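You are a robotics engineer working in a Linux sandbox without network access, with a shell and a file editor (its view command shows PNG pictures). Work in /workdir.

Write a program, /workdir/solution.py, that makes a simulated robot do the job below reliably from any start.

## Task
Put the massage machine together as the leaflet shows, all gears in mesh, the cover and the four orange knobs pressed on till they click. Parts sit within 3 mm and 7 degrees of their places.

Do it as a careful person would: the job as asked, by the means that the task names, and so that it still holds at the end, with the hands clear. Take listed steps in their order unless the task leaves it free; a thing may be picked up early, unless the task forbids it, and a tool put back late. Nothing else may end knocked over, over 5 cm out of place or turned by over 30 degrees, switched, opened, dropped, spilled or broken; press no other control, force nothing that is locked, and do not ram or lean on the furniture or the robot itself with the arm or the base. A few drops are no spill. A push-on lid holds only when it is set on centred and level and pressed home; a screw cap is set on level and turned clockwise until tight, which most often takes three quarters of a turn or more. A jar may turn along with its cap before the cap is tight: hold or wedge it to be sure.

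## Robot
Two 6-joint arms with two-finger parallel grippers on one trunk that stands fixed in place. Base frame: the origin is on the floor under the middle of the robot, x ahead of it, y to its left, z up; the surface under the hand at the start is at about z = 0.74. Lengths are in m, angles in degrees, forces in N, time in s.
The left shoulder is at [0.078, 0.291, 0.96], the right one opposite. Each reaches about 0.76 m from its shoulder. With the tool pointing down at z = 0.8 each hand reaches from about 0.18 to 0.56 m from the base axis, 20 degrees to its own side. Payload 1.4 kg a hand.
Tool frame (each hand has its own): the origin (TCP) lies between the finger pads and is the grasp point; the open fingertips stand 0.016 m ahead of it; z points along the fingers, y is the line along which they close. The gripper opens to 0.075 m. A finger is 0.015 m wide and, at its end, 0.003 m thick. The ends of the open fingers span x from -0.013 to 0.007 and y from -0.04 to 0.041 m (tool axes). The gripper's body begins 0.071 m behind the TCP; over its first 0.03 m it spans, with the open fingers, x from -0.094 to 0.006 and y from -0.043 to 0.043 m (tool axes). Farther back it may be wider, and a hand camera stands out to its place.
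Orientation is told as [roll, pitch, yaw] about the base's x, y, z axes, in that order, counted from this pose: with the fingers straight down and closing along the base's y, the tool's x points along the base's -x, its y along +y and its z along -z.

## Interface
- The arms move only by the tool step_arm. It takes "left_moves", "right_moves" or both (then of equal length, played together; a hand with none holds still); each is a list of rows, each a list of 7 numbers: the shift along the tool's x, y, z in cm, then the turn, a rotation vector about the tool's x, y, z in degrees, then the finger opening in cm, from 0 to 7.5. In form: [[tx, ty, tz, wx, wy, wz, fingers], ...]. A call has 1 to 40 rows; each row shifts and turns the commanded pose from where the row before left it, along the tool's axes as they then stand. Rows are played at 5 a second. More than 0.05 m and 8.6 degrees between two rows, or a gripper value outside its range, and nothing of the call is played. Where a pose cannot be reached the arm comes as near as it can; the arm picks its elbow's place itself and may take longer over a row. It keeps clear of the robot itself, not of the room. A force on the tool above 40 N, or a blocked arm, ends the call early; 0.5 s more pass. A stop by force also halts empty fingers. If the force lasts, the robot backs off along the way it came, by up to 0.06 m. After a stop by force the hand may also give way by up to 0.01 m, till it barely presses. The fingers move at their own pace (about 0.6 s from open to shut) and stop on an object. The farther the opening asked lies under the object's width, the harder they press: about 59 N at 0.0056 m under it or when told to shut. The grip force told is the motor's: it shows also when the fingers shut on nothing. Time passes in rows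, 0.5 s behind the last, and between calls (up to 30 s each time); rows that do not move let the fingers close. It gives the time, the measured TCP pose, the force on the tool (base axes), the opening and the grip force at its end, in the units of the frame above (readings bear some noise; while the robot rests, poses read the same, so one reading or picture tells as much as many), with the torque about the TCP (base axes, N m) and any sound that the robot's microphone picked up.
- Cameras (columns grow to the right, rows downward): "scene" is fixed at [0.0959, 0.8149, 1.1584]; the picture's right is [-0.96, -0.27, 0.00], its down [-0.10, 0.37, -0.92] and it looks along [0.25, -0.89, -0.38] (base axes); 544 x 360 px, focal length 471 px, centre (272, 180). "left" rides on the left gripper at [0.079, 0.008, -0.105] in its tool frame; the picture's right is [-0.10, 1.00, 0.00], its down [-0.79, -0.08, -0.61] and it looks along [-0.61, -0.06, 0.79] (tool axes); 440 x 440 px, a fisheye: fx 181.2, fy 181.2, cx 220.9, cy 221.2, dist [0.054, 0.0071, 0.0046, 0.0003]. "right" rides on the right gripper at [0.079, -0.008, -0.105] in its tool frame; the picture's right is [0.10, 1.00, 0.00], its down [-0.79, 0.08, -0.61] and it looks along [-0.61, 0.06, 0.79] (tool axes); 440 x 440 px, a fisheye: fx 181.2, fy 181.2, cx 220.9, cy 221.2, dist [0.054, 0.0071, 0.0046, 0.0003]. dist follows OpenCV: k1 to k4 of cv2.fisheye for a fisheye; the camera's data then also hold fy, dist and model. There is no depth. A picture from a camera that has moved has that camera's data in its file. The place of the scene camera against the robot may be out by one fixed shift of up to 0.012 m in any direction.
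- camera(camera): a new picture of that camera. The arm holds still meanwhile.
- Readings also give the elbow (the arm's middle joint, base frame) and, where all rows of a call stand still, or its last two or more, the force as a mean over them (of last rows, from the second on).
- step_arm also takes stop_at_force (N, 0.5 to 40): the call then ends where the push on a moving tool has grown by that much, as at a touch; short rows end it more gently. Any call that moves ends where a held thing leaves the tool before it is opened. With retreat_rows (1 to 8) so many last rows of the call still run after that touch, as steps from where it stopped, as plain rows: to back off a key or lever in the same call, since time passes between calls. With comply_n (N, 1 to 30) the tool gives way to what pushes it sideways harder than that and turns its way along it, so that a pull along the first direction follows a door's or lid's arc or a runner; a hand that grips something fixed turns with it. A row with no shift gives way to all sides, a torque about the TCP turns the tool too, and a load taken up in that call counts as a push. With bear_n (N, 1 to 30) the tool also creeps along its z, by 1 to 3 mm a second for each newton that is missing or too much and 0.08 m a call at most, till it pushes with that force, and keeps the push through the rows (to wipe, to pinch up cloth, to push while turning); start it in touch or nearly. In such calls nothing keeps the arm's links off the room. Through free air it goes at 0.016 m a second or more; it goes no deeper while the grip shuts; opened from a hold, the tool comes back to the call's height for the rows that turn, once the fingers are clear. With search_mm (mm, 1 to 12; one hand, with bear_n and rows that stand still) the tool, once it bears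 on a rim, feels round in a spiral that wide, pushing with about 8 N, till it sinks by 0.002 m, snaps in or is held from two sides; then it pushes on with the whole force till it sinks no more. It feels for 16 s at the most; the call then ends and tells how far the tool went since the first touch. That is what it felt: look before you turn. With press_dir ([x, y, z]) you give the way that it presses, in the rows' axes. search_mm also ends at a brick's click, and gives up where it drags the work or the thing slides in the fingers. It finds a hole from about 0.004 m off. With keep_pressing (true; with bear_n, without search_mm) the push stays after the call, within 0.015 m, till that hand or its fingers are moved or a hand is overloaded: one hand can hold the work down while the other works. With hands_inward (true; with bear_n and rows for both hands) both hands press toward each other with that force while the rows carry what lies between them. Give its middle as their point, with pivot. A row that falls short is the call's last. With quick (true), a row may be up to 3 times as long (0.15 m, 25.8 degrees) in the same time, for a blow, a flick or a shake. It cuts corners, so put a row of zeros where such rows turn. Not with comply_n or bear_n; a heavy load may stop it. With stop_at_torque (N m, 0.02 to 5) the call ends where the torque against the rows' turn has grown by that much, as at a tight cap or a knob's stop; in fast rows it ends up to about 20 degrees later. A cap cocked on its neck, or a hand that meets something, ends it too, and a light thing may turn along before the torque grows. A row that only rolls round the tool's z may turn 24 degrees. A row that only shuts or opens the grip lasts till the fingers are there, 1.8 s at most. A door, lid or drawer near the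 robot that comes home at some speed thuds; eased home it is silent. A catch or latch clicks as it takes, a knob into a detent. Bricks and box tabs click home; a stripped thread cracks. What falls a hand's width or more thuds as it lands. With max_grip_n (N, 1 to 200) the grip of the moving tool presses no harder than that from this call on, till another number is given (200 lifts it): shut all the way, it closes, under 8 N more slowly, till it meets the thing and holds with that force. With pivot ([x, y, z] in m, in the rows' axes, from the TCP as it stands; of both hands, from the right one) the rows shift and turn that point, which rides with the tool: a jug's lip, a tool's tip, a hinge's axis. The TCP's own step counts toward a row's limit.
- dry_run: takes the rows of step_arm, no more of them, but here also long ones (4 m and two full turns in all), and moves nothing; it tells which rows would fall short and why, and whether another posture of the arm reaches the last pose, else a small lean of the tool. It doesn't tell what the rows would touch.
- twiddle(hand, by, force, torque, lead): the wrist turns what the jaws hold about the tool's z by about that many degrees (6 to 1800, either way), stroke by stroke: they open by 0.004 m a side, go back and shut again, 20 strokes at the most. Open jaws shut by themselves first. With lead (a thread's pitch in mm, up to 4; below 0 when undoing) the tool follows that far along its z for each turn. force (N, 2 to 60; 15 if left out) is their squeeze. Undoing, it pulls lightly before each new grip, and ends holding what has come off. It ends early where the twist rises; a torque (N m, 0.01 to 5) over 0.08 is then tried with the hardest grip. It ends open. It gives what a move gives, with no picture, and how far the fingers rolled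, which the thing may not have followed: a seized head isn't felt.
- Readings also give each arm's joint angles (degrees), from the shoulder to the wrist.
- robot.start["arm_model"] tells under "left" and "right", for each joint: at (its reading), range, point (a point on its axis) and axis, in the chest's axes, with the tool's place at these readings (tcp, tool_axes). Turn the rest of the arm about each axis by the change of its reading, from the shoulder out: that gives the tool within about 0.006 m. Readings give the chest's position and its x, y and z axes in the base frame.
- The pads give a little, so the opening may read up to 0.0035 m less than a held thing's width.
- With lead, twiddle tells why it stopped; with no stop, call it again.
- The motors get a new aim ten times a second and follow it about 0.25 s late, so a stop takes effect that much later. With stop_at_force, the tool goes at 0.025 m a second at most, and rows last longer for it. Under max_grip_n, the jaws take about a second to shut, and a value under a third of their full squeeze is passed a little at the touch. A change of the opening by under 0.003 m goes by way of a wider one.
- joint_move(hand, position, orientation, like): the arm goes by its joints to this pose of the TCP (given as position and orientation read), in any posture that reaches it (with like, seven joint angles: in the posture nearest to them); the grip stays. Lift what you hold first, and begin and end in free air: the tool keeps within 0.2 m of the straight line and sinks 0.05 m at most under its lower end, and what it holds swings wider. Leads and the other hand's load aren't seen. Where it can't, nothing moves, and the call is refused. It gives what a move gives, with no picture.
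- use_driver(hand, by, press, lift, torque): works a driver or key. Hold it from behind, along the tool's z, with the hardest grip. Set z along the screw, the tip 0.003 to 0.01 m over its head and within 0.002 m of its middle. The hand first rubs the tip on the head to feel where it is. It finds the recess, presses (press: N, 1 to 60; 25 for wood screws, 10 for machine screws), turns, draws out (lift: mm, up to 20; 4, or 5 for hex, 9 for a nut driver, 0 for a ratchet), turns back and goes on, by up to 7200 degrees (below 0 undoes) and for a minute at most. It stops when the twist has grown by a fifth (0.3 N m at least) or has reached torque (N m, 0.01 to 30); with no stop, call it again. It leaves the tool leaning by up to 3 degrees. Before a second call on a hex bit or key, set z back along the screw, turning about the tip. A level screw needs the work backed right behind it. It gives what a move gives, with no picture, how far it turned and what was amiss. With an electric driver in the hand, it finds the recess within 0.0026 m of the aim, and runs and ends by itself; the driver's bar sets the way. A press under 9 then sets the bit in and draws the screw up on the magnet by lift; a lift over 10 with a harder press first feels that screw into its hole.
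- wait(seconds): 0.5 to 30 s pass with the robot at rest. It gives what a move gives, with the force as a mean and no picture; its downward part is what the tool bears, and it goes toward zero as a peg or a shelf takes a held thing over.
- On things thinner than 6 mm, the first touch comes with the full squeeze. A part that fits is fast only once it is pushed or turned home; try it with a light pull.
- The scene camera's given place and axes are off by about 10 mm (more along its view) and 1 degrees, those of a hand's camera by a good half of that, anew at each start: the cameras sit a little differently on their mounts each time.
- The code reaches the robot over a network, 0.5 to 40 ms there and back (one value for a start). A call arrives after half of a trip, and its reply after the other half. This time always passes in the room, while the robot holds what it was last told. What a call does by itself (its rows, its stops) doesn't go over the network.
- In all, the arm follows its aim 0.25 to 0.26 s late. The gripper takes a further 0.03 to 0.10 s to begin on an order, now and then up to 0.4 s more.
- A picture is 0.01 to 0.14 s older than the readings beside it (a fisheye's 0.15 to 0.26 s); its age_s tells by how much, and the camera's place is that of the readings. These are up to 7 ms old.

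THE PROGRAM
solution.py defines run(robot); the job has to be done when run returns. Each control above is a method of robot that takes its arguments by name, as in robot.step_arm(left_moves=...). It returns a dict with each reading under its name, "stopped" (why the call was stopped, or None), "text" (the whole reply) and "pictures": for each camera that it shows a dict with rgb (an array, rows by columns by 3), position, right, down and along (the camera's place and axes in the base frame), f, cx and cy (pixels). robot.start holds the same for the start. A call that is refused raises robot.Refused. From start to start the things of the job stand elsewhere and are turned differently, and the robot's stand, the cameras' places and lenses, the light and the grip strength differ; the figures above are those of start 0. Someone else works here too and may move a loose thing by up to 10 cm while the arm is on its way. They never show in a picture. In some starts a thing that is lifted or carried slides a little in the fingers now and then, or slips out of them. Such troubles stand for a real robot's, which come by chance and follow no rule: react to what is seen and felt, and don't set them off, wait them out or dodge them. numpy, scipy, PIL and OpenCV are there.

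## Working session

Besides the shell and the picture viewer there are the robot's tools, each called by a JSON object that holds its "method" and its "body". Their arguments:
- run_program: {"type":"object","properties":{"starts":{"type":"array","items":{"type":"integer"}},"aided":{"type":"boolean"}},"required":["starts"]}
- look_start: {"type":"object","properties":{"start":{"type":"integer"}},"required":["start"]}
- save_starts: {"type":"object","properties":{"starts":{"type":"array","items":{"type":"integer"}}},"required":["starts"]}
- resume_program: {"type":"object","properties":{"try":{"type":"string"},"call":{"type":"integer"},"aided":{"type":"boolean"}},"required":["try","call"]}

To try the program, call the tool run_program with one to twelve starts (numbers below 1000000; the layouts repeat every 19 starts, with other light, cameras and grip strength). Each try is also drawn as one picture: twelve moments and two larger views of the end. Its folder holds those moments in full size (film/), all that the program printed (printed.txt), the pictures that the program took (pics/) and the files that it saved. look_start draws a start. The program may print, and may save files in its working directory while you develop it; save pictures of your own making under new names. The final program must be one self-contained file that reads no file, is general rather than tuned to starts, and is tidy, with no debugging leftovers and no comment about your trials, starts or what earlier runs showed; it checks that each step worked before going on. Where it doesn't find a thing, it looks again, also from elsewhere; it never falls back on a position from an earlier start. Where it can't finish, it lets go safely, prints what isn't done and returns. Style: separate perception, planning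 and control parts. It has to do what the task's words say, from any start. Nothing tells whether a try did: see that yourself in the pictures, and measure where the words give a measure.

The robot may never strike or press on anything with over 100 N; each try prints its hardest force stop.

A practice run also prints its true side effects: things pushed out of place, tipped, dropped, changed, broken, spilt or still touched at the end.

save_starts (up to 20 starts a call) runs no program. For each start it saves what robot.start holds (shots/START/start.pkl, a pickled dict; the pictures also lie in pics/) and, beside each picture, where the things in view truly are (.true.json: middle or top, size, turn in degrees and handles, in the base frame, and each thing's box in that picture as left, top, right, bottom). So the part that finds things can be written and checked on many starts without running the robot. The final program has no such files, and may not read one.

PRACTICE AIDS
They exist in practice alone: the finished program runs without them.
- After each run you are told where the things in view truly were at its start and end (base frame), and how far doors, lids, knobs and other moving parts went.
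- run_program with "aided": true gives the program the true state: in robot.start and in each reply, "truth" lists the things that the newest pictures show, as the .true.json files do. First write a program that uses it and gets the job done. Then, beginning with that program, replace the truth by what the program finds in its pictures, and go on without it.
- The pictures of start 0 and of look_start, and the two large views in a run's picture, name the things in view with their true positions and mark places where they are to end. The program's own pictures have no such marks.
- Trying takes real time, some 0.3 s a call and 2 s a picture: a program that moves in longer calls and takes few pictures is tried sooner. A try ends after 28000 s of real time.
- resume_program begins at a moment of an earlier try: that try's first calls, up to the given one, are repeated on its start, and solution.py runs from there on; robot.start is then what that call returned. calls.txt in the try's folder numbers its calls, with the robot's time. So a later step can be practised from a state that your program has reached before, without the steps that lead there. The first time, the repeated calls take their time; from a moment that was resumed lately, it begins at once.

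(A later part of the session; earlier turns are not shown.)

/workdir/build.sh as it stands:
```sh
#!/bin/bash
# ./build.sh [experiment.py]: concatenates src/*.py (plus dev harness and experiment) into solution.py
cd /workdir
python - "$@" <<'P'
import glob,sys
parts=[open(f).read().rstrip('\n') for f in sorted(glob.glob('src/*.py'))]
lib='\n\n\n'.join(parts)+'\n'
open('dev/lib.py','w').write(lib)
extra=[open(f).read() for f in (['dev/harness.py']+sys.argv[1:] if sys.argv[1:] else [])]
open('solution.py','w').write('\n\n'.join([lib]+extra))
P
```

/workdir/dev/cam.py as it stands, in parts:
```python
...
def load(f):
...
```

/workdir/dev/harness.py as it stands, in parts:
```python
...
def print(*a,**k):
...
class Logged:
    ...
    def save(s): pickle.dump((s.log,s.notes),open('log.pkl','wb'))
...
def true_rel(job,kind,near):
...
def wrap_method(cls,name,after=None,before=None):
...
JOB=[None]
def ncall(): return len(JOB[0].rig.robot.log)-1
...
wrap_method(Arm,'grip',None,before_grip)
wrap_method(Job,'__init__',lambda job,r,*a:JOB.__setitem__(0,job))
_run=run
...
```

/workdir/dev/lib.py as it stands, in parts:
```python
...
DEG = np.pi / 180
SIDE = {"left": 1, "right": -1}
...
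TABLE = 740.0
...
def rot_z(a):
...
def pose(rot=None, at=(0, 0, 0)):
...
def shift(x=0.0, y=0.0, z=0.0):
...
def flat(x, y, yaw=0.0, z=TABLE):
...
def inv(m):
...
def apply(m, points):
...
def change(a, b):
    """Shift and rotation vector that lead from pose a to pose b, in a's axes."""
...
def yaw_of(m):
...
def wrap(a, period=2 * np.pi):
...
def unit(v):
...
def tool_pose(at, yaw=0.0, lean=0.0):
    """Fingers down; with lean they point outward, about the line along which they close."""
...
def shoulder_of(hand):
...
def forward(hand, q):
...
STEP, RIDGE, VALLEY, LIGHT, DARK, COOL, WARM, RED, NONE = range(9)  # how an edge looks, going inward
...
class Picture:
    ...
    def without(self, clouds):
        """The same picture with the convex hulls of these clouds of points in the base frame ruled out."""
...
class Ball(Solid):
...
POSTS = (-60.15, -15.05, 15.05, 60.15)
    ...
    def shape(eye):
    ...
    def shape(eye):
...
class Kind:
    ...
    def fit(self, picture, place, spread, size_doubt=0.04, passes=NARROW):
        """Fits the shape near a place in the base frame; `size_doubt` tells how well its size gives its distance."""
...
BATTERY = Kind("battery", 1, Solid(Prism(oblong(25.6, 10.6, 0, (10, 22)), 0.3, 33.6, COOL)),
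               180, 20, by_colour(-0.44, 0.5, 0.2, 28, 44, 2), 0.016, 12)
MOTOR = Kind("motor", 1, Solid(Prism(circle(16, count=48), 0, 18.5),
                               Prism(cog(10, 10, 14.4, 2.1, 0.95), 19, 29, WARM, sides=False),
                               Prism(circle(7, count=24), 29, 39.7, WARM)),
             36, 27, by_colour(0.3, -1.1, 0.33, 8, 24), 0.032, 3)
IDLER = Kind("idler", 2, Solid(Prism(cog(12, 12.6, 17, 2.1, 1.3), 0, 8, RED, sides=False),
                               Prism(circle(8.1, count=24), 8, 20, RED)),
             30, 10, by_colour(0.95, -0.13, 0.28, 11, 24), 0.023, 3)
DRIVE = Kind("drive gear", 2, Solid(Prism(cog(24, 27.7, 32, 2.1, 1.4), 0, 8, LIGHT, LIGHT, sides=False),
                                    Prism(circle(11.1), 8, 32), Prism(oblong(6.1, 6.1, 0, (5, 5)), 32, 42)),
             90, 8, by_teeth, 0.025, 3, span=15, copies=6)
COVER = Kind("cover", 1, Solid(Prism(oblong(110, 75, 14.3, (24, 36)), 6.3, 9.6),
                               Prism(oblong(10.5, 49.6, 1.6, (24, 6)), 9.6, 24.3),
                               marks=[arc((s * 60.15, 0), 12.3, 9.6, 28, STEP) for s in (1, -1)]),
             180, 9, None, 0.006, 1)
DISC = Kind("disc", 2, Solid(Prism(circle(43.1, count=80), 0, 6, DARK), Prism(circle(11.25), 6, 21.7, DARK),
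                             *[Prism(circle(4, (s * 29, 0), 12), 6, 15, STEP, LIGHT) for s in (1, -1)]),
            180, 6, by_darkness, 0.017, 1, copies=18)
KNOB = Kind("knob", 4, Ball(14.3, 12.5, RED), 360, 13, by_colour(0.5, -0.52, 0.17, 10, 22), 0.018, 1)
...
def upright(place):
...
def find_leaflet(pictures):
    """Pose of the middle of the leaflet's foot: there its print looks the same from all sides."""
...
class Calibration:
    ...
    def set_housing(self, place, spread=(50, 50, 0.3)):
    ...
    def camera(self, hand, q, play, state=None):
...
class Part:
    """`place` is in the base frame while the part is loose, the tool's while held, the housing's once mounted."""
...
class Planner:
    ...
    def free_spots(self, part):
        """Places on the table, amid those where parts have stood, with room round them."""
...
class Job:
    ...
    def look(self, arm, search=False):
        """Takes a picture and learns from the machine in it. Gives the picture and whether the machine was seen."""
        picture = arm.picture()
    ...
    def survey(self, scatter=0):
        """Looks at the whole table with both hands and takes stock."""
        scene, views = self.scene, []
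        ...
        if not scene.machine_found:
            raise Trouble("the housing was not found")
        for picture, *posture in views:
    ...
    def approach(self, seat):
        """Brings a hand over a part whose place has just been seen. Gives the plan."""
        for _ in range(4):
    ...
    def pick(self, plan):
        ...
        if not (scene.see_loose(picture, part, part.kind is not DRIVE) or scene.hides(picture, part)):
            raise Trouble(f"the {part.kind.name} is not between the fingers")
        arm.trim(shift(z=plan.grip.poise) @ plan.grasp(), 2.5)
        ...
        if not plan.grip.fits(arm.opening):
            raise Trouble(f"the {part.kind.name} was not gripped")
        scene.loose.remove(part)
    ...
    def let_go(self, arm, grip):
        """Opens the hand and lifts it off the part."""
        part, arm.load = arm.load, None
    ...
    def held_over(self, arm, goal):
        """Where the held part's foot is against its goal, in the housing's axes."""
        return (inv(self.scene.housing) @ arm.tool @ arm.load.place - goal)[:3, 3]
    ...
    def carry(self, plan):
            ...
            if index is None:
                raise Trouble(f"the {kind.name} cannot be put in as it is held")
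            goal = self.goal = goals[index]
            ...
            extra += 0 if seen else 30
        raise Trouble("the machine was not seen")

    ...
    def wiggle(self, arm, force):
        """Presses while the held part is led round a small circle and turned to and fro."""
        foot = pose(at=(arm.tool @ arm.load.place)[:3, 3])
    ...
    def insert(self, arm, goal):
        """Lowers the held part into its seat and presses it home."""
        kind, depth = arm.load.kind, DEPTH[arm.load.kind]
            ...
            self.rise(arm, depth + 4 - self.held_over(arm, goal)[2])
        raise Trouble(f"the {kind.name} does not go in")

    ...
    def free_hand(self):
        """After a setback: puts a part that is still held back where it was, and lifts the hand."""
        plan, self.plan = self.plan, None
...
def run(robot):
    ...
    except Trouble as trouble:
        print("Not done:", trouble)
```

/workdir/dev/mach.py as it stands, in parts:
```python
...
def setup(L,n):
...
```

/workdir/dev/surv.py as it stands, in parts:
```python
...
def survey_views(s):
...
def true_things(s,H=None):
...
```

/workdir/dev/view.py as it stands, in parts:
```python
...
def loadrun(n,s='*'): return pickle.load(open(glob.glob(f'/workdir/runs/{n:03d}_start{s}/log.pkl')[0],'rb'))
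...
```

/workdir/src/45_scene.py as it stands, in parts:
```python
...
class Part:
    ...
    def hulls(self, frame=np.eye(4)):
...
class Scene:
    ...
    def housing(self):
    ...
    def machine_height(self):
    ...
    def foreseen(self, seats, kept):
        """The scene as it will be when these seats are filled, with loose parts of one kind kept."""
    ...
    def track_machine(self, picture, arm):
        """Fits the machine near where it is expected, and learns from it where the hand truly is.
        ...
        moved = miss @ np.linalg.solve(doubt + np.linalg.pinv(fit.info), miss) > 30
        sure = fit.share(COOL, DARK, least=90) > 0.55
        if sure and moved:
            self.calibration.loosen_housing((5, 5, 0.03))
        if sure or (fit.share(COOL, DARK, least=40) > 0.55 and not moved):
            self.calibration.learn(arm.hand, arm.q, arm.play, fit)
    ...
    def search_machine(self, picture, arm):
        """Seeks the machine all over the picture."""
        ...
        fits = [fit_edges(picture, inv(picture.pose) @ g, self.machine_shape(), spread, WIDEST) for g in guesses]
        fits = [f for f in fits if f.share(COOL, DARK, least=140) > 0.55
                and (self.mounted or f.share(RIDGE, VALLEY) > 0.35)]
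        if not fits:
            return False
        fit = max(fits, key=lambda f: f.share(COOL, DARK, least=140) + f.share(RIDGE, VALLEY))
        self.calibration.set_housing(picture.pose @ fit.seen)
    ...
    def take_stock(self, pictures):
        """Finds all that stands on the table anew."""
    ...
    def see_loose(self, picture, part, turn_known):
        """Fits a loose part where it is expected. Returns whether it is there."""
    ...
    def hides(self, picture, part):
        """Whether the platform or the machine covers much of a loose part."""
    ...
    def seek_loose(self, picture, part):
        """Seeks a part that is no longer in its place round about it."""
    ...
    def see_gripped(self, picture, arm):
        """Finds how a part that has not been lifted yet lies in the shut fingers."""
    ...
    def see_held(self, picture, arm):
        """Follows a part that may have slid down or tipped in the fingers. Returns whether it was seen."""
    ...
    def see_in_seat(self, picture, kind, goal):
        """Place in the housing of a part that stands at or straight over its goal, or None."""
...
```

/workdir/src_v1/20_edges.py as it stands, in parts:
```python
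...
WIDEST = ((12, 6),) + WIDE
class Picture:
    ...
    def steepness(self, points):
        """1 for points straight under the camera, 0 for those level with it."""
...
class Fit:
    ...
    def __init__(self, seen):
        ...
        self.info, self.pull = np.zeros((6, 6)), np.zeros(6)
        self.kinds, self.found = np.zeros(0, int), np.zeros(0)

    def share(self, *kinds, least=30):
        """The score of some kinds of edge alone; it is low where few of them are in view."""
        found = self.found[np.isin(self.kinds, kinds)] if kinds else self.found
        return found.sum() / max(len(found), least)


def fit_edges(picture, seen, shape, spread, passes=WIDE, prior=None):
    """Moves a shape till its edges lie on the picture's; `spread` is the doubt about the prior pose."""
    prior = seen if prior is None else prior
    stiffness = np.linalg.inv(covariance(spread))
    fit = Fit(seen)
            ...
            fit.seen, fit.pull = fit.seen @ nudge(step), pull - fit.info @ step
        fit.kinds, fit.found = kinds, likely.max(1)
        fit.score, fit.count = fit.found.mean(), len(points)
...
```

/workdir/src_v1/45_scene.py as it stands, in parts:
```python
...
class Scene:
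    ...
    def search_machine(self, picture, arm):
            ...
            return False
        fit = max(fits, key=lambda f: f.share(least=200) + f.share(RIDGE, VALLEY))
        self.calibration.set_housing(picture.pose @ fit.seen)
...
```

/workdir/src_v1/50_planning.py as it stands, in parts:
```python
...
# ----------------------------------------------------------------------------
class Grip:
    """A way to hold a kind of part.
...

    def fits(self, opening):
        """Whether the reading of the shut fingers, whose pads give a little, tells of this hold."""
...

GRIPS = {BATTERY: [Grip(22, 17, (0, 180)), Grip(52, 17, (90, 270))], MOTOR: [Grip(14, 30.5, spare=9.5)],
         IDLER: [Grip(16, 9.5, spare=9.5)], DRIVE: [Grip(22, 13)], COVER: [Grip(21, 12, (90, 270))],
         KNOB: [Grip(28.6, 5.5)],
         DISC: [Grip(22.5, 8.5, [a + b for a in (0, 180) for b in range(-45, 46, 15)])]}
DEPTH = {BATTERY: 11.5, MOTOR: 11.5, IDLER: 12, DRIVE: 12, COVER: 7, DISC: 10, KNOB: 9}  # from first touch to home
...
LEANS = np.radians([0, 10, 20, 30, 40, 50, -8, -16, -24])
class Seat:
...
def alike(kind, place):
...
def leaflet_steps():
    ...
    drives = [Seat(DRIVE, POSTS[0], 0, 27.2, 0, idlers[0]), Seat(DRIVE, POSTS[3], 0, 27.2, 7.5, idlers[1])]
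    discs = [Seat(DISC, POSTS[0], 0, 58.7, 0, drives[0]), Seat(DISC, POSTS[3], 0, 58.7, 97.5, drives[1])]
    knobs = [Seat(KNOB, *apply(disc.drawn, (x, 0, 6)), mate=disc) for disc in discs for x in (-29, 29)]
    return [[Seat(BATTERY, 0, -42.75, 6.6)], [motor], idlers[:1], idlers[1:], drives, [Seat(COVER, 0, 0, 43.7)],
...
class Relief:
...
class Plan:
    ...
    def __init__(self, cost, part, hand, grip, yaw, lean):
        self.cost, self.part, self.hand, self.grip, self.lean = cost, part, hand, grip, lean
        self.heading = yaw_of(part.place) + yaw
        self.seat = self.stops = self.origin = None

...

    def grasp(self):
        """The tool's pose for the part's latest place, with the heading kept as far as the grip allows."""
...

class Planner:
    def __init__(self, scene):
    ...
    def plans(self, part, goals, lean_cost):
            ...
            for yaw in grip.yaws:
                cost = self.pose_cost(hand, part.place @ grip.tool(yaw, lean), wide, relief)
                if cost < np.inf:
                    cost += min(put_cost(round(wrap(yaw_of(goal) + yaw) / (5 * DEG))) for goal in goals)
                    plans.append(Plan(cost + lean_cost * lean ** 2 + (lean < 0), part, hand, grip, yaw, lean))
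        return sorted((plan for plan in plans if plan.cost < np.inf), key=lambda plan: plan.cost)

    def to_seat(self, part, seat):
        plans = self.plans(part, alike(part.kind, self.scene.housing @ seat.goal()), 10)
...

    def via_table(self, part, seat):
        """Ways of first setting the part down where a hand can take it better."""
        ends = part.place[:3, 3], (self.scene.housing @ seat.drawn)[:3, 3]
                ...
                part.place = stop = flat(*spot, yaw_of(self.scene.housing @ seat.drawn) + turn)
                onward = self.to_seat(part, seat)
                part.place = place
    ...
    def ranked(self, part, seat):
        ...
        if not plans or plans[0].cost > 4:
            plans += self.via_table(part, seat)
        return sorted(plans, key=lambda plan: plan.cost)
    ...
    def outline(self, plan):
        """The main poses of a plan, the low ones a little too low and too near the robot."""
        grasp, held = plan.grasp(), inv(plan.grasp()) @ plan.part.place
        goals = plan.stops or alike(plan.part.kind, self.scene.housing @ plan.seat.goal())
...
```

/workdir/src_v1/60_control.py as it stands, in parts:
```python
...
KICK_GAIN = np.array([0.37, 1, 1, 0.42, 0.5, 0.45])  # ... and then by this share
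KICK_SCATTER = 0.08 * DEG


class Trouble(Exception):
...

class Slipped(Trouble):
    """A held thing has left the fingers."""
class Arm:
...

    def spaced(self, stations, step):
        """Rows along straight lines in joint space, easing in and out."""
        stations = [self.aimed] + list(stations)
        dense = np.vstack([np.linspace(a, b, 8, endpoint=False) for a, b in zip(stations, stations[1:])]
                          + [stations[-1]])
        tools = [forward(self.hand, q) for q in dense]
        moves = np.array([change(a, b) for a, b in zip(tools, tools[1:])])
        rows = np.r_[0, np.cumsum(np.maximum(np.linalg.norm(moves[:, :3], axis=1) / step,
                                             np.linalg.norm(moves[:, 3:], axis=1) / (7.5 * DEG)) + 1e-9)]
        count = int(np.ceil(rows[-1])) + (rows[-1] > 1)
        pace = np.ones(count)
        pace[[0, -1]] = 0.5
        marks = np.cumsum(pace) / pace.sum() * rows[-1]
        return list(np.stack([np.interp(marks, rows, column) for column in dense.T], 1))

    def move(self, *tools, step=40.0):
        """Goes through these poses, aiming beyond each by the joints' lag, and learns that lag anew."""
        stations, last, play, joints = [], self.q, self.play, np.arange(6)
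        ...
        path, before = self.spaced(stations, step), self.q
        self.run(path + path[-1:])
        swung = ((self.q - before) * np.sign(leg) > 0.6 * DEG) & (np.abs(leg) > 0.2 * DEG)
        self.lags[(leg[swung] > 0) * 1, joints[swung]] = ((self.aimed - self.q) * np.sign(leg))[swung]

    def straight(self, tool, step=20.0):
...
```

View /workdir/tmp/a.png

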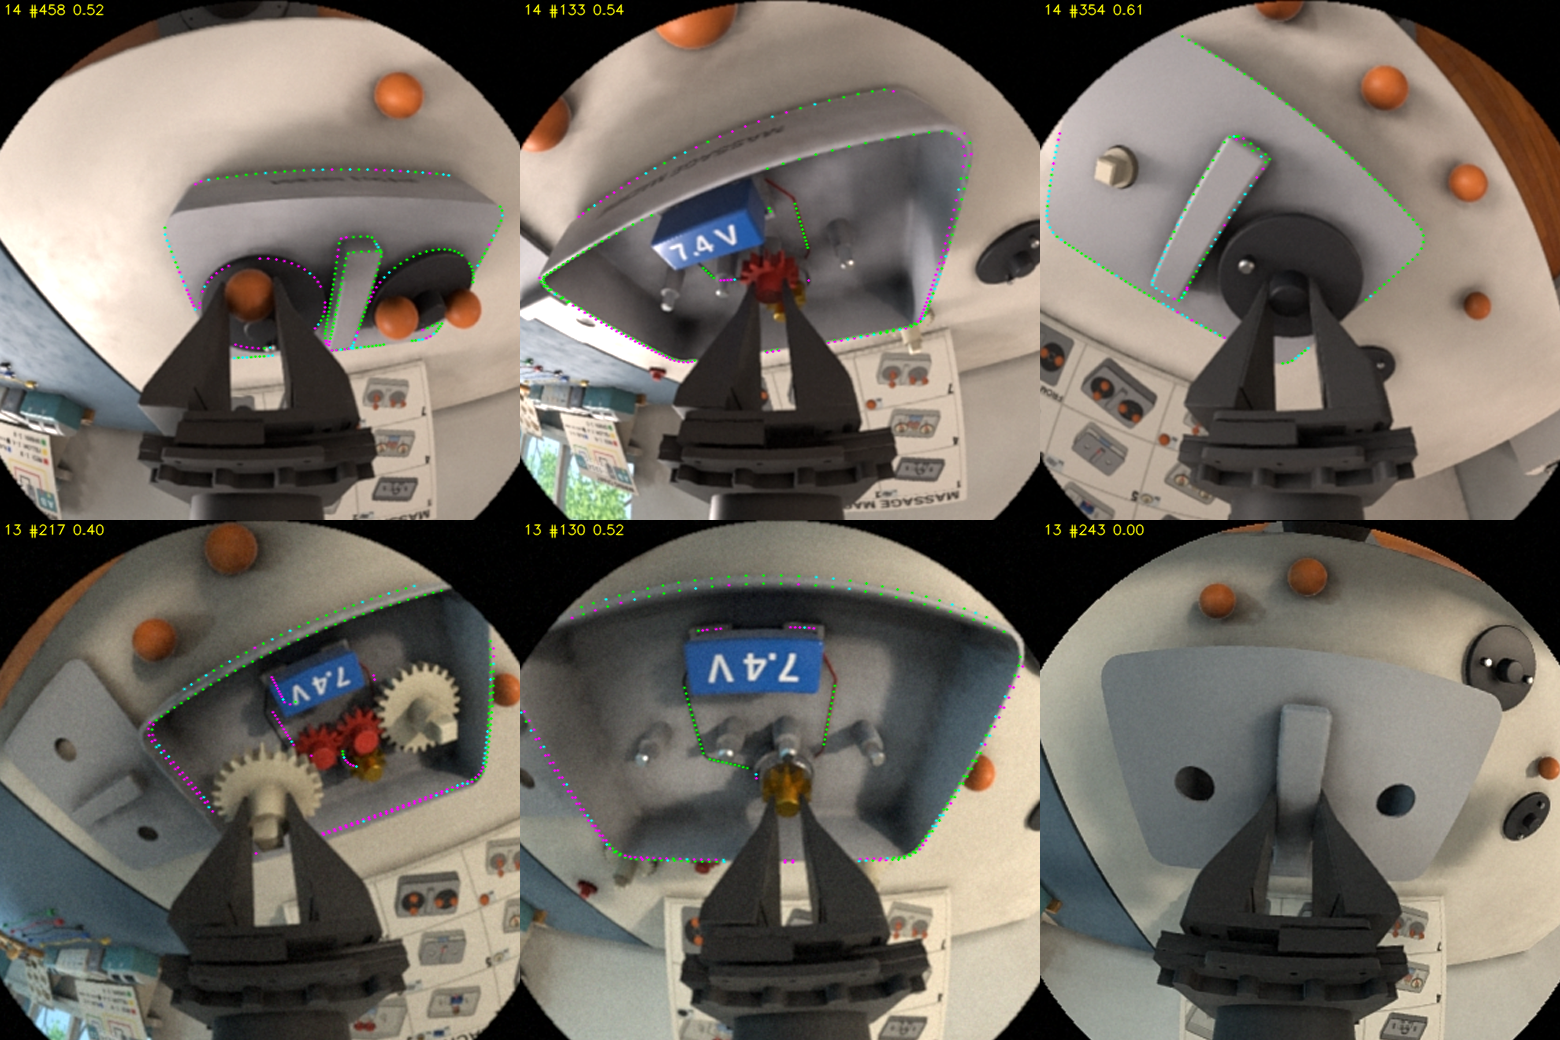

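```bash
cd /workdir; export OMP_NUM_THREADS=1 OPENBLAS_NUM_THREADS=1; python - <<'E'
import sys;sys.path.insert(0,'tmp')
from ed import *
f='20_edges.py'
sub(f,'''self.kinds, self.found = np.zeros(0, int), np.zeros(0)
''','''self.tangents, self.kinds, self.found = np.zeros((0, 3)), np.zeros(0, int), np.zeros(0)
''')
sub(f,'''        return found.sum() / max(len(found), least)
''','''        return found.sum() / max(len(found), least)

    def both_ways(self, least):
        """The lower of the scores of the edges that run along the shape's x and along its y."""
        along = self.tangents[:, :2] ** 2
        return (self.found @ along / np.maximum(along.sum(0), least)).min()
''')
sub(f,'fit.kinds, fit.found = kinds, likely.max(1)','fit.tangents, fit.kinds, fit.found = tangents, kinds, likely.max(1)')
E
./build.sh dev/none.py; cat > tmp/m6.py <<'E'
import sys;sys.path.insert(0,'dev')
from mach import *
R=[]
for s in (14,13,10,0):
  L,N=loadrun(18,s)
  for n in N[14::2]:
    if (s!=14 and n['call']>330): continue
    p,sc,sh,seen=setup(L,n)
    if p.steepness(n['housing'][:3,3])<.45: continue
    sp=(3,3,2,.008,.008,.012)
    f=fit_edges(p,seen,sh,sp,WIDEST)
    bad=[(0,0)]
    for d in ((25,0),(-25,0),(0,25),(0,-25),(60,0),(0,-60)):
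        g=fit_edges(p,seen@shift(*d),sh,sp,WIDEST)
        if np.abs(change(seen,g.seen)[:2]).max()>6: bad.append((g.both_ways(35),g.share(least=90)))
    R.append((s,n['call'],f.count,f.both_ways(35),f.share(least=90),*np.max(bad,0),bool(sc.cover),bool(n['load'])))
R=np.array(R,float);np.save('tmp/m6.npy',R)
G=R[R[:,2]>110]
for name,c in (('true both',3),('true share',4),('bad both',5),('bad share',6)): print(name,np.percentile(G[:,c],[0,2,5,10,25,50,75,90,95,98,100]))
print(G[(G[:,3]<.45)|(G[:,5]>.38)])
E
python tmp/m6.py
```

```text
true both [0.08 0.4  0.42 0.46 0.5  0.6  0.66 0.74 0.76 0.79 0.85]
true share [0.1  0.48 0.5  0.54 0.59 0.67 0.72 0.78 0.8  0.82 0.85]
bad both [0.06 0.08 0.09 0.09 0.12 0.17 0.22 0.32 0.42 0.46 0.71]
bad share [0.23 0.25 0.26 0.28 0.31 0.38 0.42 0.5  0.54 0.57 0.74]
[[ 14.    88.   273.     0.56   0.61   0.54   0.59   0.     0.  ]
 [ 14.   336.   211.     0.41   0.48   0.35   0.39   1.     0.  ]
 [ 14.   349.   185.     0.57   0.63   0.43   0.49   1.     1.  ]
 [ 14.   384.   195.     0.36   0.38   0.18   0.23   1.     0.  ]
 [ 14.   395.   181.     0.4    0.55   0.12   0.29   1.     1.  ]
 [ 14.   482.   252.     0.42   0.5    0.3    0.37   1.     1.  ]
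 [ 14.   493.   243.     0.44   0.5    0.31   0.39   1.     1.  ]
 [ 14.   506.   129.     0.4    0.46   0.23   0.31   1.     1.  ]
 [ 14.   512.   249.     0.44   0.53   0.25   0.31   1.     1.  ]
 [ 13.    66.   321.     0.74   0.79   0.71   0.74   0.     0.  ]
 [ 13.   110.   337.     0.08   0.1    0.16   0.26   0.     1.  ]
 [ 13.   186.   241.     0.61   0.62   0.47   0.5    0.     0.  ]
 [ 13.   268.   152.     0.4    0.54   0.1    0.37   0.     0.  ]
 [ 13.   277.   111.     0.43   0.64   0.32   0.55   0.     0.  ]
 [ 13.   322.   154.     0.4    0.54   0.09   0.36   0.     0.  ]
 [ 10.   125.   218.     0.48   0.58   0.4    0.44   0.     1.  ]
 [ 10.   242.   245.     0.41   0.65   0.2    0.53   0.     0.  ]
 [ 10.   291.   135.     0.68   0.68   0.42   0.54   0.     0.  ]
 [  0.   169.   159.     0.42   0.7    0.08   0.49   0.     1.  ]
 [  0.   184.   229.     0.61   0.66   0.44   0.54   0.     0.  ]
 [  0.   237.   227.     0.56   0.67   0.46   0.56   0.     0.  ]
 [  0.   281.   150.     0.61   0.69   0.42   0.57   0.     0.  ]
 [  0.   290.   220.     0.65   0.7    0.49   0.59   0.     0.  ]
 [  0.   322.   254.     0.45   0.59   0.18   0.41   0.     0.  ]]
```

```bash
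cd /workdir; export OMP_NUM_THREADS=1 OPENBLAS_NUM_THREADS=1; python - <<'E'
import sys;sys.path.insert(0,'tmp')
from ed import *
f='45_scene.py'
sub(f,'sure = fit.share(COOL, DARK, least=90) > 0.55','sure = fit.both_ways(35) > 0.37 and fit.share(least=90) > 0.45')
sub(f,'(fit.share(COOL, DARK, least=40) > 0.55 and not moved)','(fit.share(least=50) > 0.55 and not moved)')
sub(f,'''if f.share(COOL, DARK, least=140) > 0.55
''','''if f.share(least=200) > 0.5 and f.both_ways(45) > 0.37
''')
sub(f,'f.share(COOL, DARK, least=140) + f.share(RIDGE','f.share(least=200) + f.share(RIDGE')

f='60_control.py'
sub(f,'''class Slipped(Trouble):''','''class Lost(Trouble):
    """A thing is not where it was."""


class Slipped(Lost):''')
between(f,'    def spaced(self','    def move(self','''    def spaced(self, stations, step):
        """Rows along straight lines in joint space, easing out slowly enough for the soft arm not to swing."""
        stations = [self.aimed] + list(stations)
        dense = np.vstack([np.linspace(a, b, 8, endpoint=False) for a, b in zip(stations, stations[1:])]
                          + [stations[-1]])
        tools = [forward(self.hand, q) for q in dense]
        moves = np.array([change(a, b) for a, b in zip(tools, tools[1:])])
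        needs = (np.linalg.norm(moves[:, :3], axis=1) / step, np.linalg.norm(moves[:, 3:], axis=1) / (7.5 * DEG),
                 np.abs(np.diff(dense, axis=0))[:, :3].max(1) / (5 * DEG))
        rows = np.r_[0, np.cumsum(np.max(needs, 0) + 1e-9)]
        for count in itertools.count(1):
            pace = np.minimum(np.minimum(0.5 * np.arange(1, count + 1), 0.25 * np.arange(count, 0, -1)), 1)
            if pace.sum() >= rows[-1]:
                marks = np.cumsum(pace) / pace.sum() * rows[-1]
                return list(np.stack([np.interp(marks, rows, column) for column in dense.T], 1))

''')
sub(f,'''        self.run(path + path[-1:])
''','''        self.run(path + path[-1:] * (3 if last[2] < STRETCHED else 1))
''')
sub(f,'''        self.lags[(leg[swung] > 0) * 1, joints[swung]] = ((self.aimed - self.q) * np.sign(leg))[swung]
''','''        used = (leg[swung] > 0) * 1, joints[swung]
        lags = np.clip((self.aimed - self.q) * np.sign(leg), 0, 2 * LAGS[0])[swung]
        self.lags[used] += 0.6 * (lags - self.lags[used])
''')
sub(f,'''KICK_SCATTER = 0.08 * DEG
''','''KICK_SCATTER = 0.08 * DEG
STRETCHED = -25 * DEG  # beyond this angle of the elbow the arm takes longer to come to rest
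''')

f='50_planning.py'
between(f,'class Grip:','    def fits(self','''POISE = 15  # the open hand takes a last look this high over its grasp


class Grip:
    """A way to hold a kind of part.

    `width` lies between the fingers, which come down wider by `spare`; `tip` is the fingertips' height
    over the part's foot, and `yaws` are the hand's turns against the part. A hand that comes down
    turned on by `skew` turns the part that far as it shuts.
    """

    def __init__(self, width, tip, yaws=range(0, 360, 15), spare=20, skew=0):
        self.width, self.tip, self.yaws, self.skew = width, tip, np.radians(yaws), skew * DEG
        self.wide, self.ajar = width + spare, width + 7

''')
sub(f,'''GRIPS = {BATTERY: [Grip(22, 17, (0, 180)), Grip(52, 17, (90, 270))], MOTOR: [Grip(14, 30.5, spare=9.5)],
         IDLER: [Grip(16, 9.5, spare=9.5)], DRIVE: [Grip(22, 13)], COVER: [Grip(21, 12, (90, 270))],
         KNOB: [Grip(28.6, 5.5)],''','''GRIPS = {BATTERY: [Grip(22, 17, (0, 180)), Grip(52, 17, (90, 270)),
                   *[Grip(22, 17, (0, 180), 36, skew) for skew in (-35, -20, 20, 35)]],
         MOTOR: [Grip(14, 31, spare=9.5)], IDLER: [Grip(16, 10, spare=9.5)], DRIVE: [Grip(22, 13)],
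         COVER: [Grip(21, 12, (90, 270))], KNOB: [Grip(28.6, 5.5)],''')
sub(f,'''self.heading = yaw_of(part.place) + yaw
''','''self.heading = yaw_of(part.place) + yaw + grip.skew
''')
between(f,'    def grasp(self)','class Planner','''    def held(self):
        """The part's place in the tool's axes, with the hand's heading kept as far as the grip allows."""
        yaw = self.heading - self.grip.skew - yaw_of(self.part.place)
        return inv(self.grip.tool(min(self.grip.yaws, key=lambda allowed: abs(wrap(allowed - yaw))), self.lean))

    def grasp(self):
        """The tool's pose for the part's latest place."""
        return self.part.place @ pose(rot_z(self.grip.skew)) @ inv(self.held())


''')
sub(f,'''                cost = self.pose_cost(hand, part.place @ grip.tool(yaw, lean), wide, relief)
                if cost < np.inf:
                    cost += min(put_cost(round(wrap(yaw_of(goal) + yaw) / (5 * DEG))) for goal in goals)
                    plans.append(Plan(cost + lean_cost * lean ** 2 + (lean < 0), part, hand, grip, yaw, lean))
''','''                cost = self.pose_cost(hand, part.place @ grip.tool(yaw + grip.skew, lean), wide, relief)
                if cost < np.inf:
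                    cost += min(put_cost(round(wrap(yaw_of(goal) + yaw) / (5 * DEG))) for goal in goals)
                    cost += lean_cost * lean ** 2 + (lean < 0) + 10 * abs(grip.skew)
                    plans.append(Plan(cost, part, hand, grip, yaw, lean))
''')
sub(f,'''    def to_seat(self, part, seat):''','''    def can_take(self, part):
        relief, grip = Relief(self.scene, part), GRIPS[part.kind][0]
        points = hand_points(grip.wide)
        return any(self.pose_cost(hand, part.place @ grip.tool(yaw, lean), points, relief) < 3
                   for lean, hand, yaw in itertools.product(LEANS, SIDE, grip.yaws))

    def to_seat(self, part, seat):''')
sub(f,'''    def via_table(self, part, seat):
        """Ways of first setting the part down where a hand can take it better."""''','''    def via_table(self, part, seat, later):
        """Ways of first setting the part down where the `later` planner can take it on to the seat."""''')
sub(f,'onward = self.to_seat(part, seat)','onward = later.to_seat(part, seat)')
sub(f,'plans += self.via_table(part, seat)','plans += self.via_table(part, seat, self)')
sub(f,'grasp, held = plan.grasp(), inv(plan.grasp()) @ plan.part.place','grasp, held = plan.grasp(), plan.held()')
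E
cat > src/70_job.py <<'E'
# ----------------------------------------------------------------------------
# The job: look round, then fetch, put in and check one part after the other
# ----------------------------------------------------------------------------
SURVEY = ((40, 50, 930, 20, 0), (-20, 170, 890, -25, 0), (60, 330, 900, -20, 15), (130, 170, 890, 15, 25),
          (110, 0, 880, 35, 20), (10, -40, 860, -30, 5))  # ahead of and beside the machine, height, yaw, lean
LOOKOUTS = ((0, 0), (55, 10), (0, 70), (70, 60), (-30, 40))  # to see past a held part: ahead of its seat, higher
SETBACKS = 8  # so many may happen in one step of the leaflet


class Job:
    def __init__(self, robot):
        self.scene = Scene()
        self.planner = Planner(self.scene)
        self.rig = Rig(robot, self.scene.calibration)
        self.steps = leaflet_steps()
        self.parked, self.failed, self.plan = set(), [], None
        self.random = np.random.default_rng(0)

    def look(self, arm, search=False):
        """Takes a picture and learns from the machine in it. Gives the picture and whether the machine was seen."""
        picture = arm.picture()
        clear = picture.without(arm.load.hulls(arm.tool)) if arm.load else picture
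        seen = self.scene.track_machine(clear, arm) or (search and self.scene.search_machine(clear, arm))
        picture.pose = self.scene.calibration.camera(arm.hand, arm.q, arm.play)
        return picture, seen

    def go(self, arm, target):
        arm.move(*(self.planner.route(arm, target) if self.scene.leaflet is not None else [target]))

    def park(self, arm):
        if arm.hand not in self.parked:
            self.go(arm, tool_pose((270, 420 * SIDE[arm.hand], 950)))
            self.parked.add(arm.hand)

    def make_way(self, arm):
        for other in self.rig.arms.values():
            if other is not arm:
                self.park(other)

    def travel(self, arm, target):
        self.make_way(arm)
        self.parked.discard(arm.hand)
        self.go(arm, target)

    def rise(self, arm, height):
        arm.straight(self.planner.within_reach(arm.hand, shift(z=height) @ arm.tool))

    def survey(self, scatter=0):
        """Looks at the whole table with both hands and takes stock."""
        scene, views = self.scene, []
        for arm in self.rig.arms.values():
            views.append((self.look(arm, search=True)[0], arm.hand, arm.q, arm.play))
        for hand, arm in self.rig.arms.items():
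            arm.asked_opening = 75
            for ahead, beside, z, yaw, lean in SURVEY + self.random.uniform(-1, 1, np.shape(SURVEY)) * scatter:
                at = scene.housing[:3, 3] + (ahead, SIDE[hand] * beside, z - TABLE)
                azimuth = np.arctan2(*(at - shoulder_of(hand))[1::-1])
                view = tool_pose(at, azimuth + SIDE[hand] * yaw * DEG, lean * DEG)
                self.travel(arm, self.planner.within_reach(hand, view))
                views.append((self.look(arm, search=True)[0], hand, arm.q, arm.play))
        if not scene.machine_found:
            raise Lost("the housing was not found")
        for picture, *posture in views:
            picture.pose = scene.calibration.camera(*posture)
        scene.take_stock([view[0] for view in views])

    def choose(self, plans, kind):
        """The best of the plans that the robot finds clear of its own body."""
        plans.sort(key=lambda plan: plan.cost + 0.3 * (plan.hand in self.parked) + sum(map(plan.is_like, self.failed)))
        for plan in plans:
            arm = self.rig.arms[plan.hand]
            self.make_way(arm)
            if arm.can_pass(self.planner.outline(plan)):
                return plan
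        raise Lost(f"no {kind.name} was found within reach")

    def approach(self, kind, make_plans):
        """Brings a hand over a part whose place has just been seen. Gives the plan."""
        for _ in range(4):
            plan = self.choose(make_plans(), kind)
            arm, part, before = self.rig.arms[plan.hand], plan.part, plan.part.place
            arm.asked_opening = plan.grip.wide
            self.travel(arm, self.planner.viewpoint(plan))
            picture, _ = self.look(arm)
            if self.scene.see_loose(picture, part, False):
                moved = change(before, part.place)
                turned = 0 if kind in (KNOB, MOTOR, IDLER) else wrap(moved[5], kind.period)
                if np.linalg.norm(moved[:2]) < 12 and abs(turned) < 0.15:
                    return plan
            elif not self.scene.seek_loose(picture, part):
                raise Lost(f"the {kind.name} is no longer in its place")
        raise Trouble(f"the {kind.name} does not keep its place")

    def pick(self, plan):
        arm, part, scene = self.rig.arms[plan.hand], plan.part, self.scene
        if np.linalg.norm((arm.tool - plan.grasp())[:2, 3]) > 12:
            arm.straight(shift(z=(arm.tool - plan.grasp())[2, 3]) @ plan.grasp())
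        arm.straight(shift(z=POISE) @ plan.grasp())
        picture, _ = self.look(arm)
        if not (scene.see_loose(picture, part, part.kind is not DRIVE) or scene.hides(picture, part)):
            raise Trouble(f"the {part.kind.name} is not between the fingers")
        arm.trim(shift(z=POISE) @ plan.grasp(), 2)
        for _ in range(3):
            arm.straight(plan.grasp())
            if (arm.tool - plan.grasp())[2, 3] < 2.5:
                break
        arm.trim(plan.grasp(), 2.5)
        arm.grip(0)
        if not plan.grip.fits(arm.opening):
            raise Trouble(f"the {part.kind.name} was not gripped")
        scene.loose.remove(part)
        plan.origin = upright(part.place)
        part.place, arm.load = inv(arm.tool) @ part.place @ pose(rot_z(plan.grip.skew)), part
        scene.see_gripped(self.look(arm)[0], arm)
        self.rise(arm, 30)

    def let_go(self, arm, grip):
        """Opens the hand and lifts it off the part."""
        part, arm.load = arm.load, None
        part.place = arm.tool @ part.place
        above = shift(z=part.kind.solid.height - grip.tip + 16) @ arm.tool
        for _ in range(3):
            try:
                arm.grip(self.planner.release_opening(arm, grip))
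                arm.straight(self.planner.within_reach(arm.hand, above))
                break
            except Slipped:
                continue
        return part

    def set_down(self, plan, stops):
        arm = self.rig.arms[plan.hand]
        stop = stops[self.planner.best_turn(arm.hand, plan.grip, arm.load.place, stops) or 0]
        self.travel(arm, shift(z=25) @ stop @ inv(arm.load.place))
        self.scene.see_held(self.look(arm)[0], arm)
        arm.straight(shift(z=5) @ stop @ inv(arm.load.place))
        arm.bear(3)
        part = self.let_go(arm, plan.grip)
        part.place = upright(part.place)
        self.scene.loose.append(part)

    def held_over(self, arm, goal):
        """Where the held part's foot is against its goal, in the housing's axes."""
        return (inv(self.scene.housing) @ arm.tool @ arm.load.place - goal)[:3, 3]

    def tool_over(self, arm, goal, height, aside=(0, 0)):
        return self.scene.housing @ shift(*aside, height) @ goal @ inv(arm.load.place)

    def hover(self, plan, ahead=0, higher=0):
        """Brings the held part over its seat, or near it. Gives its goal in the housing."""
        arm, scene, kind = self.rig.arms[plan.hand], self.scene, plan.seat.kind
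        goals = alike(kind, plan.seat.goal())
        index = self.planner.best_turn(arm.hand, plan.grip, arm.load.place, [scene.housing @ g for g in goals])
        if index is None:
            raise Trouble(f"the {kind.name} cannot be put in as it is held")
        goal = goals[index]
        tool = self.tool_over(arm, goal, max(scene.machine_height() + 10 - goal[2, 3], DEPTH[kind] + 20) + higher)
        tool = pose(at=-ahead * unit(tool[:3, 0] * (1, 1, 0))) @ tool
        self.travel(arm, self.planner.within_reach(arm.hand, tool))
        return goal

    def carry(self, plan):
        """Brings the held part over its seat, with a look at the machine on the way. Gives its goal."""
        arm = self.rig.arms[plan.hand]
        for lookout in LOOKOUTS[plan.seat.kind is COVER:]:
            goal = self.hover(plan, *lookout)
            picture, seen = self.look(arm, search=True)
            self.scene.see_held(picture, arm)
            if seen:
                return goal if np.linalg.norm(self.held_over(arm, goal)[:2]) < 10 else self.hover(plan)
        raise Trouble("the machine was not seen")

    def line_up(self, arm, goal, height, aside=(0, 0)):
        arm.straight(self.tool_over(arm, goal, height, aside))
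        self.scene.see_held(self.look(arm)[0], arm)
        arm.trim(self.tool_over(arm, goal, height, aside), 0.7)

    def wiggle(self, arm, force):
        """Presses while the held part is led round a small circle and turned to and fro."""
        foot = pose(at=(arm.tool @ arm.load.place)[:3, 3])
        turn = {IDLER: 6, DRIVE: 4, DISC: 5}.get(arm.load.kind, 1.5) * DEG
        moves = [flat(4 * np.cos(a), 4 * np.sin(a), turn * np.sin(a / 2), 0) for a in np.linspace(0, 4 * np.pi, 15)]
        arm.bear(force, 20, [foot @ move @ inv(foot) for move in moves + [np.eye(4)]])

    def is_home(self, arm, goal):
        felt = self.held_over(arm, goal)[2]
        place = self.scene.see_in_seat(self.look(arm)[0], arm.load.kind, goal)
        return felt < 2.5 if place is None else felt < 6 and place[2, 3] - goal[2, 3] < 2.5

    def insert(self, arm, goal):
        """Lowers the held part into its seat and presses it home."""
        kind, depth = arm.load.kind, DEPTH[arm.load.kind]
        if kind is COVER:
            self.line_up(arm, goal, 31)
        aside, clicks = np.zeros(2), self.rig.clicks
        for attempt in range(6):
            if self.held_over(arm, goal)[2] > depth + 26 or attempt:
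                arm.straight(self.tool_over(arm, goal, depth + 18))
            self.line_up(arm, goal, depth + 5, aside)
            arm.bear(6)
            touch = self.held_over(arm, goal)
            if touch[2] > 2 and self.rig.clicks == clicks:
                self.wiggle(arm, 6)
            for force in (14, 28):
                if kind is COVER and self.rig.clicks == clicks and self.held_over(arm, goal)[2] < depth - 2:
                    arm.bear(force, 12)
            if self.rig.clicks > clicks or (kind is not COVER and self.is_home(arm, goal)):
                return
            aside = np.clip(aside - 0.6 * touch[:2], -2.5, 2.5)
            self.rise(arm, depth + 4 - self.held_over(arm, goal)[2])
        raise Trouble(f"the {kind.name} does not go in")

    def press_on(self, arm, goal):
        """Presses on a knob with the shut fingertips, so that it can follow its pin, till it clicks."""
        clicks = self.rig.clicks
        arm.grip(0)
        for force in (10, 18, 28):
            top = apply(self.scene.housing @ goal, (0, 0, KNOB.solid.height + 5))
            tip = (np.clip(-40 * arm.tool[2, 0], -4, 4), 0, 16)
            over = pose(arm.tool[:3, :3], top - arm.tool[:3, :3] @ tip)
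            arm.straight(over)
            arm.trim(over, 1.5)
            arm.bear(force, 12)
            self.rise(arm, 20)
            if self.rig.clicks > clicks:
                return
        raise Trouble("the knob does not click")

    def put_in(self, plan):
        arm, scene, seat = self.rig.arms[plan.hand], self.scene, plan.seat
        goal, clicks = self.carry(plan), self.rig.clicks
        self.insert(arm, goal)
        part = self.let_go(arm, plan.grip)
        part.place, seat.part = goal, part
        scene.mounted.append(part)
        if part.kind is KNOB and self.rig.clicks == clicks:
            self.press_on(arm, goal)
        place = scene.see_in_seat(self.look(arm)[0], part.kind, goal)
        if place is not None and part.kind is not KNOB:
            part.place = goal @ pose(rot_z(yaw_of(inv(goal) @ place)))

    def free_hand(self):
        """After a setback: puts a part that is still held back where it was, and lifts the hand."""
        plan, self.plan = self.plan, None
        if plan is None:
            return
        self.failed.append(plan)
        arm = self.rig.arms[plan.hand]
        if arm.load and plan.grip.fits(arm.opening):
            self.rise(arm, 30)
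            self.set_down(plan, alike(plan.part.kind, plan.origin))
        else:
            arm.load = None
            arm.grip(plan.grip.wide)
            self.rise(arm, 45)

    def fetch(self, kind, make_plans):
        """Takes a part to its seat, or to a stop on its way there."""
        self.plan = plan = self.approach(kind, make_plans)
        self.pick(plan)
        if plan.stops:
            self.set_down(plan, plan.stops)
        else:
            self.put_in(plan)
        self.plan = None

    def fill(self, seat):
        while seat.part is None:
            self.fetch(seat.kind, lambda: [plan for part in self.scene.loose if part.kind is seat.kind
                                           for plan in self.planner.ranked(part, seat)[:40]])

    def clear_the_way(self):
        """Moves those discs and knobs to freer spots that the finished machine would put out of reach."""
        for index in (-2, -1):
            seat = self.steps[index][0]
            ahead = [other for step in self.steps[:len(self.steps) + index + 1] for other in step
                     if other is not seat and other.part is None]
            later = Planner(self.scene.foreseen(ahead, seat.kind))
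            for part in [part for part in self.scene.loose if part.kind is seat.kind]:
                if not later.can_take(part) and self.planner.via_table(part, seat, later):
                    self.fetch(seat.kind, lambda: self.planner.via_table(part, seat, later))

    def assemble(self):
        self.survey()
        for seats in self.steps:
            for setback in range(SETBACKS + 1):
                try:
                    if seats[0].kind in (DRIVE, COVER) and setback < 2:
                        self.clear_the_way()
                    for seat in np.roll(seats, -setback):
                        self.fill(seat)
                    break
                except Trouble as trouble:
                    print("SETBACK", trouble)
                    self.free_hand()
                    if setback == SETBACKS:
                        raise
                    if isinstance(trouble, Lost) or setback % 3 == 2:
                        self.survey(scatter=(30, 30, 15, 15, 8))


def run(robot):
    job = Job(robot)
    try:
        job.assemble()
        for arm in job.rig.arms.values():
            job.park(arm)
    except Trouble as trouble:
        print("Not done:", trouble)
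E
python - <<'E'
import sys;sys.path.insert(0,'/workdir/tmp')
from ed import *
f='dev/harness.py'
sub(f,"wrap_method(Job,'__init__'","""wrap_method(Job,'hover',lambda job,r,*a:setattr(job,'goal',r))
wrap_method(Scene,'see_in_seat',lambda s,r,p,kind,goal:print(f'  #{ncall()} home?' if any(a.load for a in JOB[0].rig.arms.values()) else 'DONE',kind.name,None if r is None else change(goal,r)*U,'true',true_rel(JOB[0],kind,goal)))
wrap_method(Job,'press_on',None,lambda *a:print('NOTE press'))
wrap_method(Job,'__init__'""")
E
./build.sh dev/none.py; cat dev/none.py tmp/p2.py
```

```text
import sys;sys.path.insert(0,'dev')
from surv import *
import time
K=dict(battery=BATTERY,motor=MOTOR,idler=IDLER,drive=DRIVE,cover=COVER,disc=DISC,knob=KNOB)
for s in map(int,sys.argv[1:]):
    t0=time.time();c,ps=survey_views(s);T=true_things(s);sc=Scene();H=[m for k,m in T if k=='housing'][0];sc.calibration.set_housing(H)
    sc.leaflet=H@inv(c.housing)@find_leaflet(ps);sc.platform=flat(163,0,0,0);sc.loose=[Part(K[k],m) for k,m in T if k in K];sc.footing=[p.place[:2,3] for p in sc.loose];pl=Planner(sc);o=[]
    for step in leaflet_steps():
        todo=list(step)
        while todo:
            seat=todo.pop(0);parts=[p for p in sc.loose if p.kind is seat.kind]
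            if not parts: continue
            P=sorted([q for p in parts for q in pl.to_seat(p,seat)[:1]],key=lambda q:q.cost);part=P[0].part if P else parts[0]
            R=pl.ranked(part,seat)
            o.append(seat.kind.name[:3]+(f"{R[0].hand[0].upper()}{R[0].lean/DEG:.0f}{'w' if R[0].grip.width>50 else ''}:{R[0].cost:.1f}{'*' if R[0].stops else ''}" if R else ' NONE'))
            sc.loose.remove(part);part.place=seat.goal();seat.part=part;sc.mounted.append(part)
    print(s,*o,round(time.time()-t0))
```

```bash
cd /workdir; export OMP_NUM_THREADS=1 OPENBLAS_NUM_THREADS=1; python - <<'E'
import sys;sys.path.insert(0,'/workdir/tmp')
from ed import *
sub('50_planning.py','58.7, 0, drives[0]), Seat(DISC, POSTS[3], 0, 58.7','58.2, 0, drives[0]), Seat(DISC, POSTS[3], 0, 58.2')
sub('50_planning.py','(x, 0, 6))','(x, 0, 6.3))')
sub('/workdir/tmp/p2.py','''    for step in leaflet_steps():
''','''    steps=leaflet_steps()
    for step in steps:
        if step[0].kind in (DRIVE,COVER):
          for index in (-2,-1):
            seat=steps[index][0]
            later=Planner(sc.foreseen([x for st in steps[:len(steps)+index+1] for x in st if x is not seat and x.part is None],seat.kind))
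            for part in [p for p in sc.loose if p.kind is seat.kind]:
                if not later.can_take(part):
                    V=sorted(pl.via_table(part,seat,later),key=lambda q:q.cost)
                    o.append(f"[move {part.kind.name} {part.place[:2,3].round()} "+(f"{V[0].cost:.1f} {V[0].lean/DEG:.0f} to {V[0].stops[0][:2,3]}]" if V else "NONE]"))
                    if V: part.place=V[0].stops[0]
''')
sub('/workdir/tmp/p2.py',"{'w' if R[0].grip.width>50 else ''}","{'w' if R[0].grip.width>50 else 's' if R[0].grip.skew else ''}")
E
./build.sh dev/none.py; (python tmp/p2.py 3 11 > tmp/o1 2>&1 & python tmp/p2.py 8 7 > tmp/o2 2>&1; wait); cat tmp/o1 tmp/o2
```

```text
3 batR0w:0.3 motL0:0.0 idlL0:1.0 idlR10:1.3 [move knob [179. 140.] NONE] [move knob [188. -21.] NONE] driL0:0.3 driR0:0.3 [move knob [179. 140.] NONE] [move knob [188. -21.] NONE] covR0:0.0 disL0:1.0 disL-8:2.5 knoL0:0.3 knoL-16:2.3 kno NONE kno NONE 23
11 bat NONE motR30:3.3 idlL20:2.2 idlR20:2.9 driL30:3.7 driR30:4.6 covR10:0.3 disL10:1.3 disR20:2.2 knoL10:0.6 knoR10:1.1 knoR0:1.3 knoR30:3.0 14
8 batR0w:0.6 motR0:0.2 idlL0:1.0 idlR0:1.0 [move knob [190. -21.] NONE] driL0:0.3 driR0:1.0 [move knob [190. -21.] NONE] covR0:0.0 disL0:1.0 disR0:1.4 knoL0:0.6 knoR0:0.6 knoR-16:2.8 kno NONE 18
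7 batR30:3.8* motL40:2.7* idlR20:2.7 idlL0:3.0* driL40:4.8* driR50:5.1* covR0:0.0 disR0:1.0 disR20:2.2 knoR0:0.3 knoR0:0.3 knoR10:0.6 knoR0:0.5 40
```

```bash
cd /workdir; export OMP_NUM_THREADS=1 OPENBLAS_NUM_THREADS=1; cat > dev/lay.py <<'E'
from surv import *
KK=dict(battery=BATTERY,motor=MOTOR,idler=IDLER,drive=DRIVE,cover=COVER,disc=DISC,knob=KNOB)
def layout(s):
    c,ps=survey_views(s);T=true_things(s);sc=Scene();H=[m for k,m in T if k=='housing'][0];sc.calibration.set_housing(H)
    sc.leaflet=H@inv(c.housing)@find_leaflet(ps);sc.platform=flat(163,0,0,0);sc.loose=[Part(KK[k],m) for k,m in T if k in KK];sc.footing=[p.place[:2,3] for p in sc.loose]
    return sc
E
cat > tmp/p3.py <<'E'
import sys;sys.path.insert(0,'dev')
from lay import *
for s,K in ((3,KNOB),(8,KNOB),(11,BATTERY)):
    sc=layout(s);pl=Planner(sc)
    print(s,'housing',sc.housing[:2,3],yaw_of(sc.housing)/DEG,'leaflet',sc.leaflet[:2,3],[(p.kind.name[:3],*p.place[:2,3].round().astype(int).tolist()) for p in sc.loose])
    for part in [p for p in sc.loose if p.kind is K and (p.place[0,3]<200 or K is BATTERY)]:
        rel=Relief(sc,part);o=[];best=[]
        for g in GRIPS[K]:
          pts=hand_points(g.wide)
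          for h in SIDE:
            for lean in np.radians([-32,-24,-16,-8,0,10,20,30,40,50,60,70]):
              for yaw in g.yaws:
                t=part.place@g.tool(yaw+g.skew,lean);c=pl.pose_cost(h,t,pts,rel)
                if c<np.inf: o.append((round(c,1),h[0],round(lean/DEG),round(wrap(yaw_of(part.place)+yaw+g.skew)/DEG),round(g.skew/DEG)))
        print(part.place[:2,3],yaw_of(part.place)/DEG,sorted(o)[:12],len(pl.free_spots(part)))
E
python tmp/p3.py
```

```text
3 housing [312.  49.] -88.0 leaflet [544.    5.3] [('mot', 435, 51), ('bat', 544, -244), ('idl', 474, 216), ('dri', 463, 127), ('dis', 352, 252), ('idl', 445, -233), ('dri', 458, -144), ('dis', 225, 304), ('kno', 537, 279), ('kno', 179, 140), ('kno', 206, 213), ('kno', 188, -21), ('cov', 267, -185)]
[179. 140.] 106.0 [] 84
[188. -21.] 20.0 [] 84
8 housing [311. -60.] -90.0 leaflet [537.87  59.6 ] [('mot', 472, -17), ('bat', 503, -251), ('idl', 443, 209), ('dri', 458, 115), ('dis', 338, 125), ('idl', 506, -322), ('dri', 466, -174), ('dis', 227, 135), ('kno', 238, 240), ('kno', 190, -21), ('kno', 281, -206), ('kno', 210, -328), ('cov', 348, -371)]
[190. -21.] 100.0 [] 94
11 housing [454. -46.] -90.0 leaflet [704.33  15.52] [('mot', 588, -23), ('bat', 723, -332), ('idl', 590, 192), ('dri', 615, 108), ('dis', 479, 175), ('idl', 619, -300), ('dri', 635, -114), ('dis', 370, 125), ('kno', 330, 18), ('kno', 317, -58), ('kno', 372, 201), ('kno', 335, -130), ('cov', 460, -278)]
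[ 723. -332.] 137.0 [(1, 'r', 50, -23, 20), (3, 'r', 50, -8, 35)] 0
```

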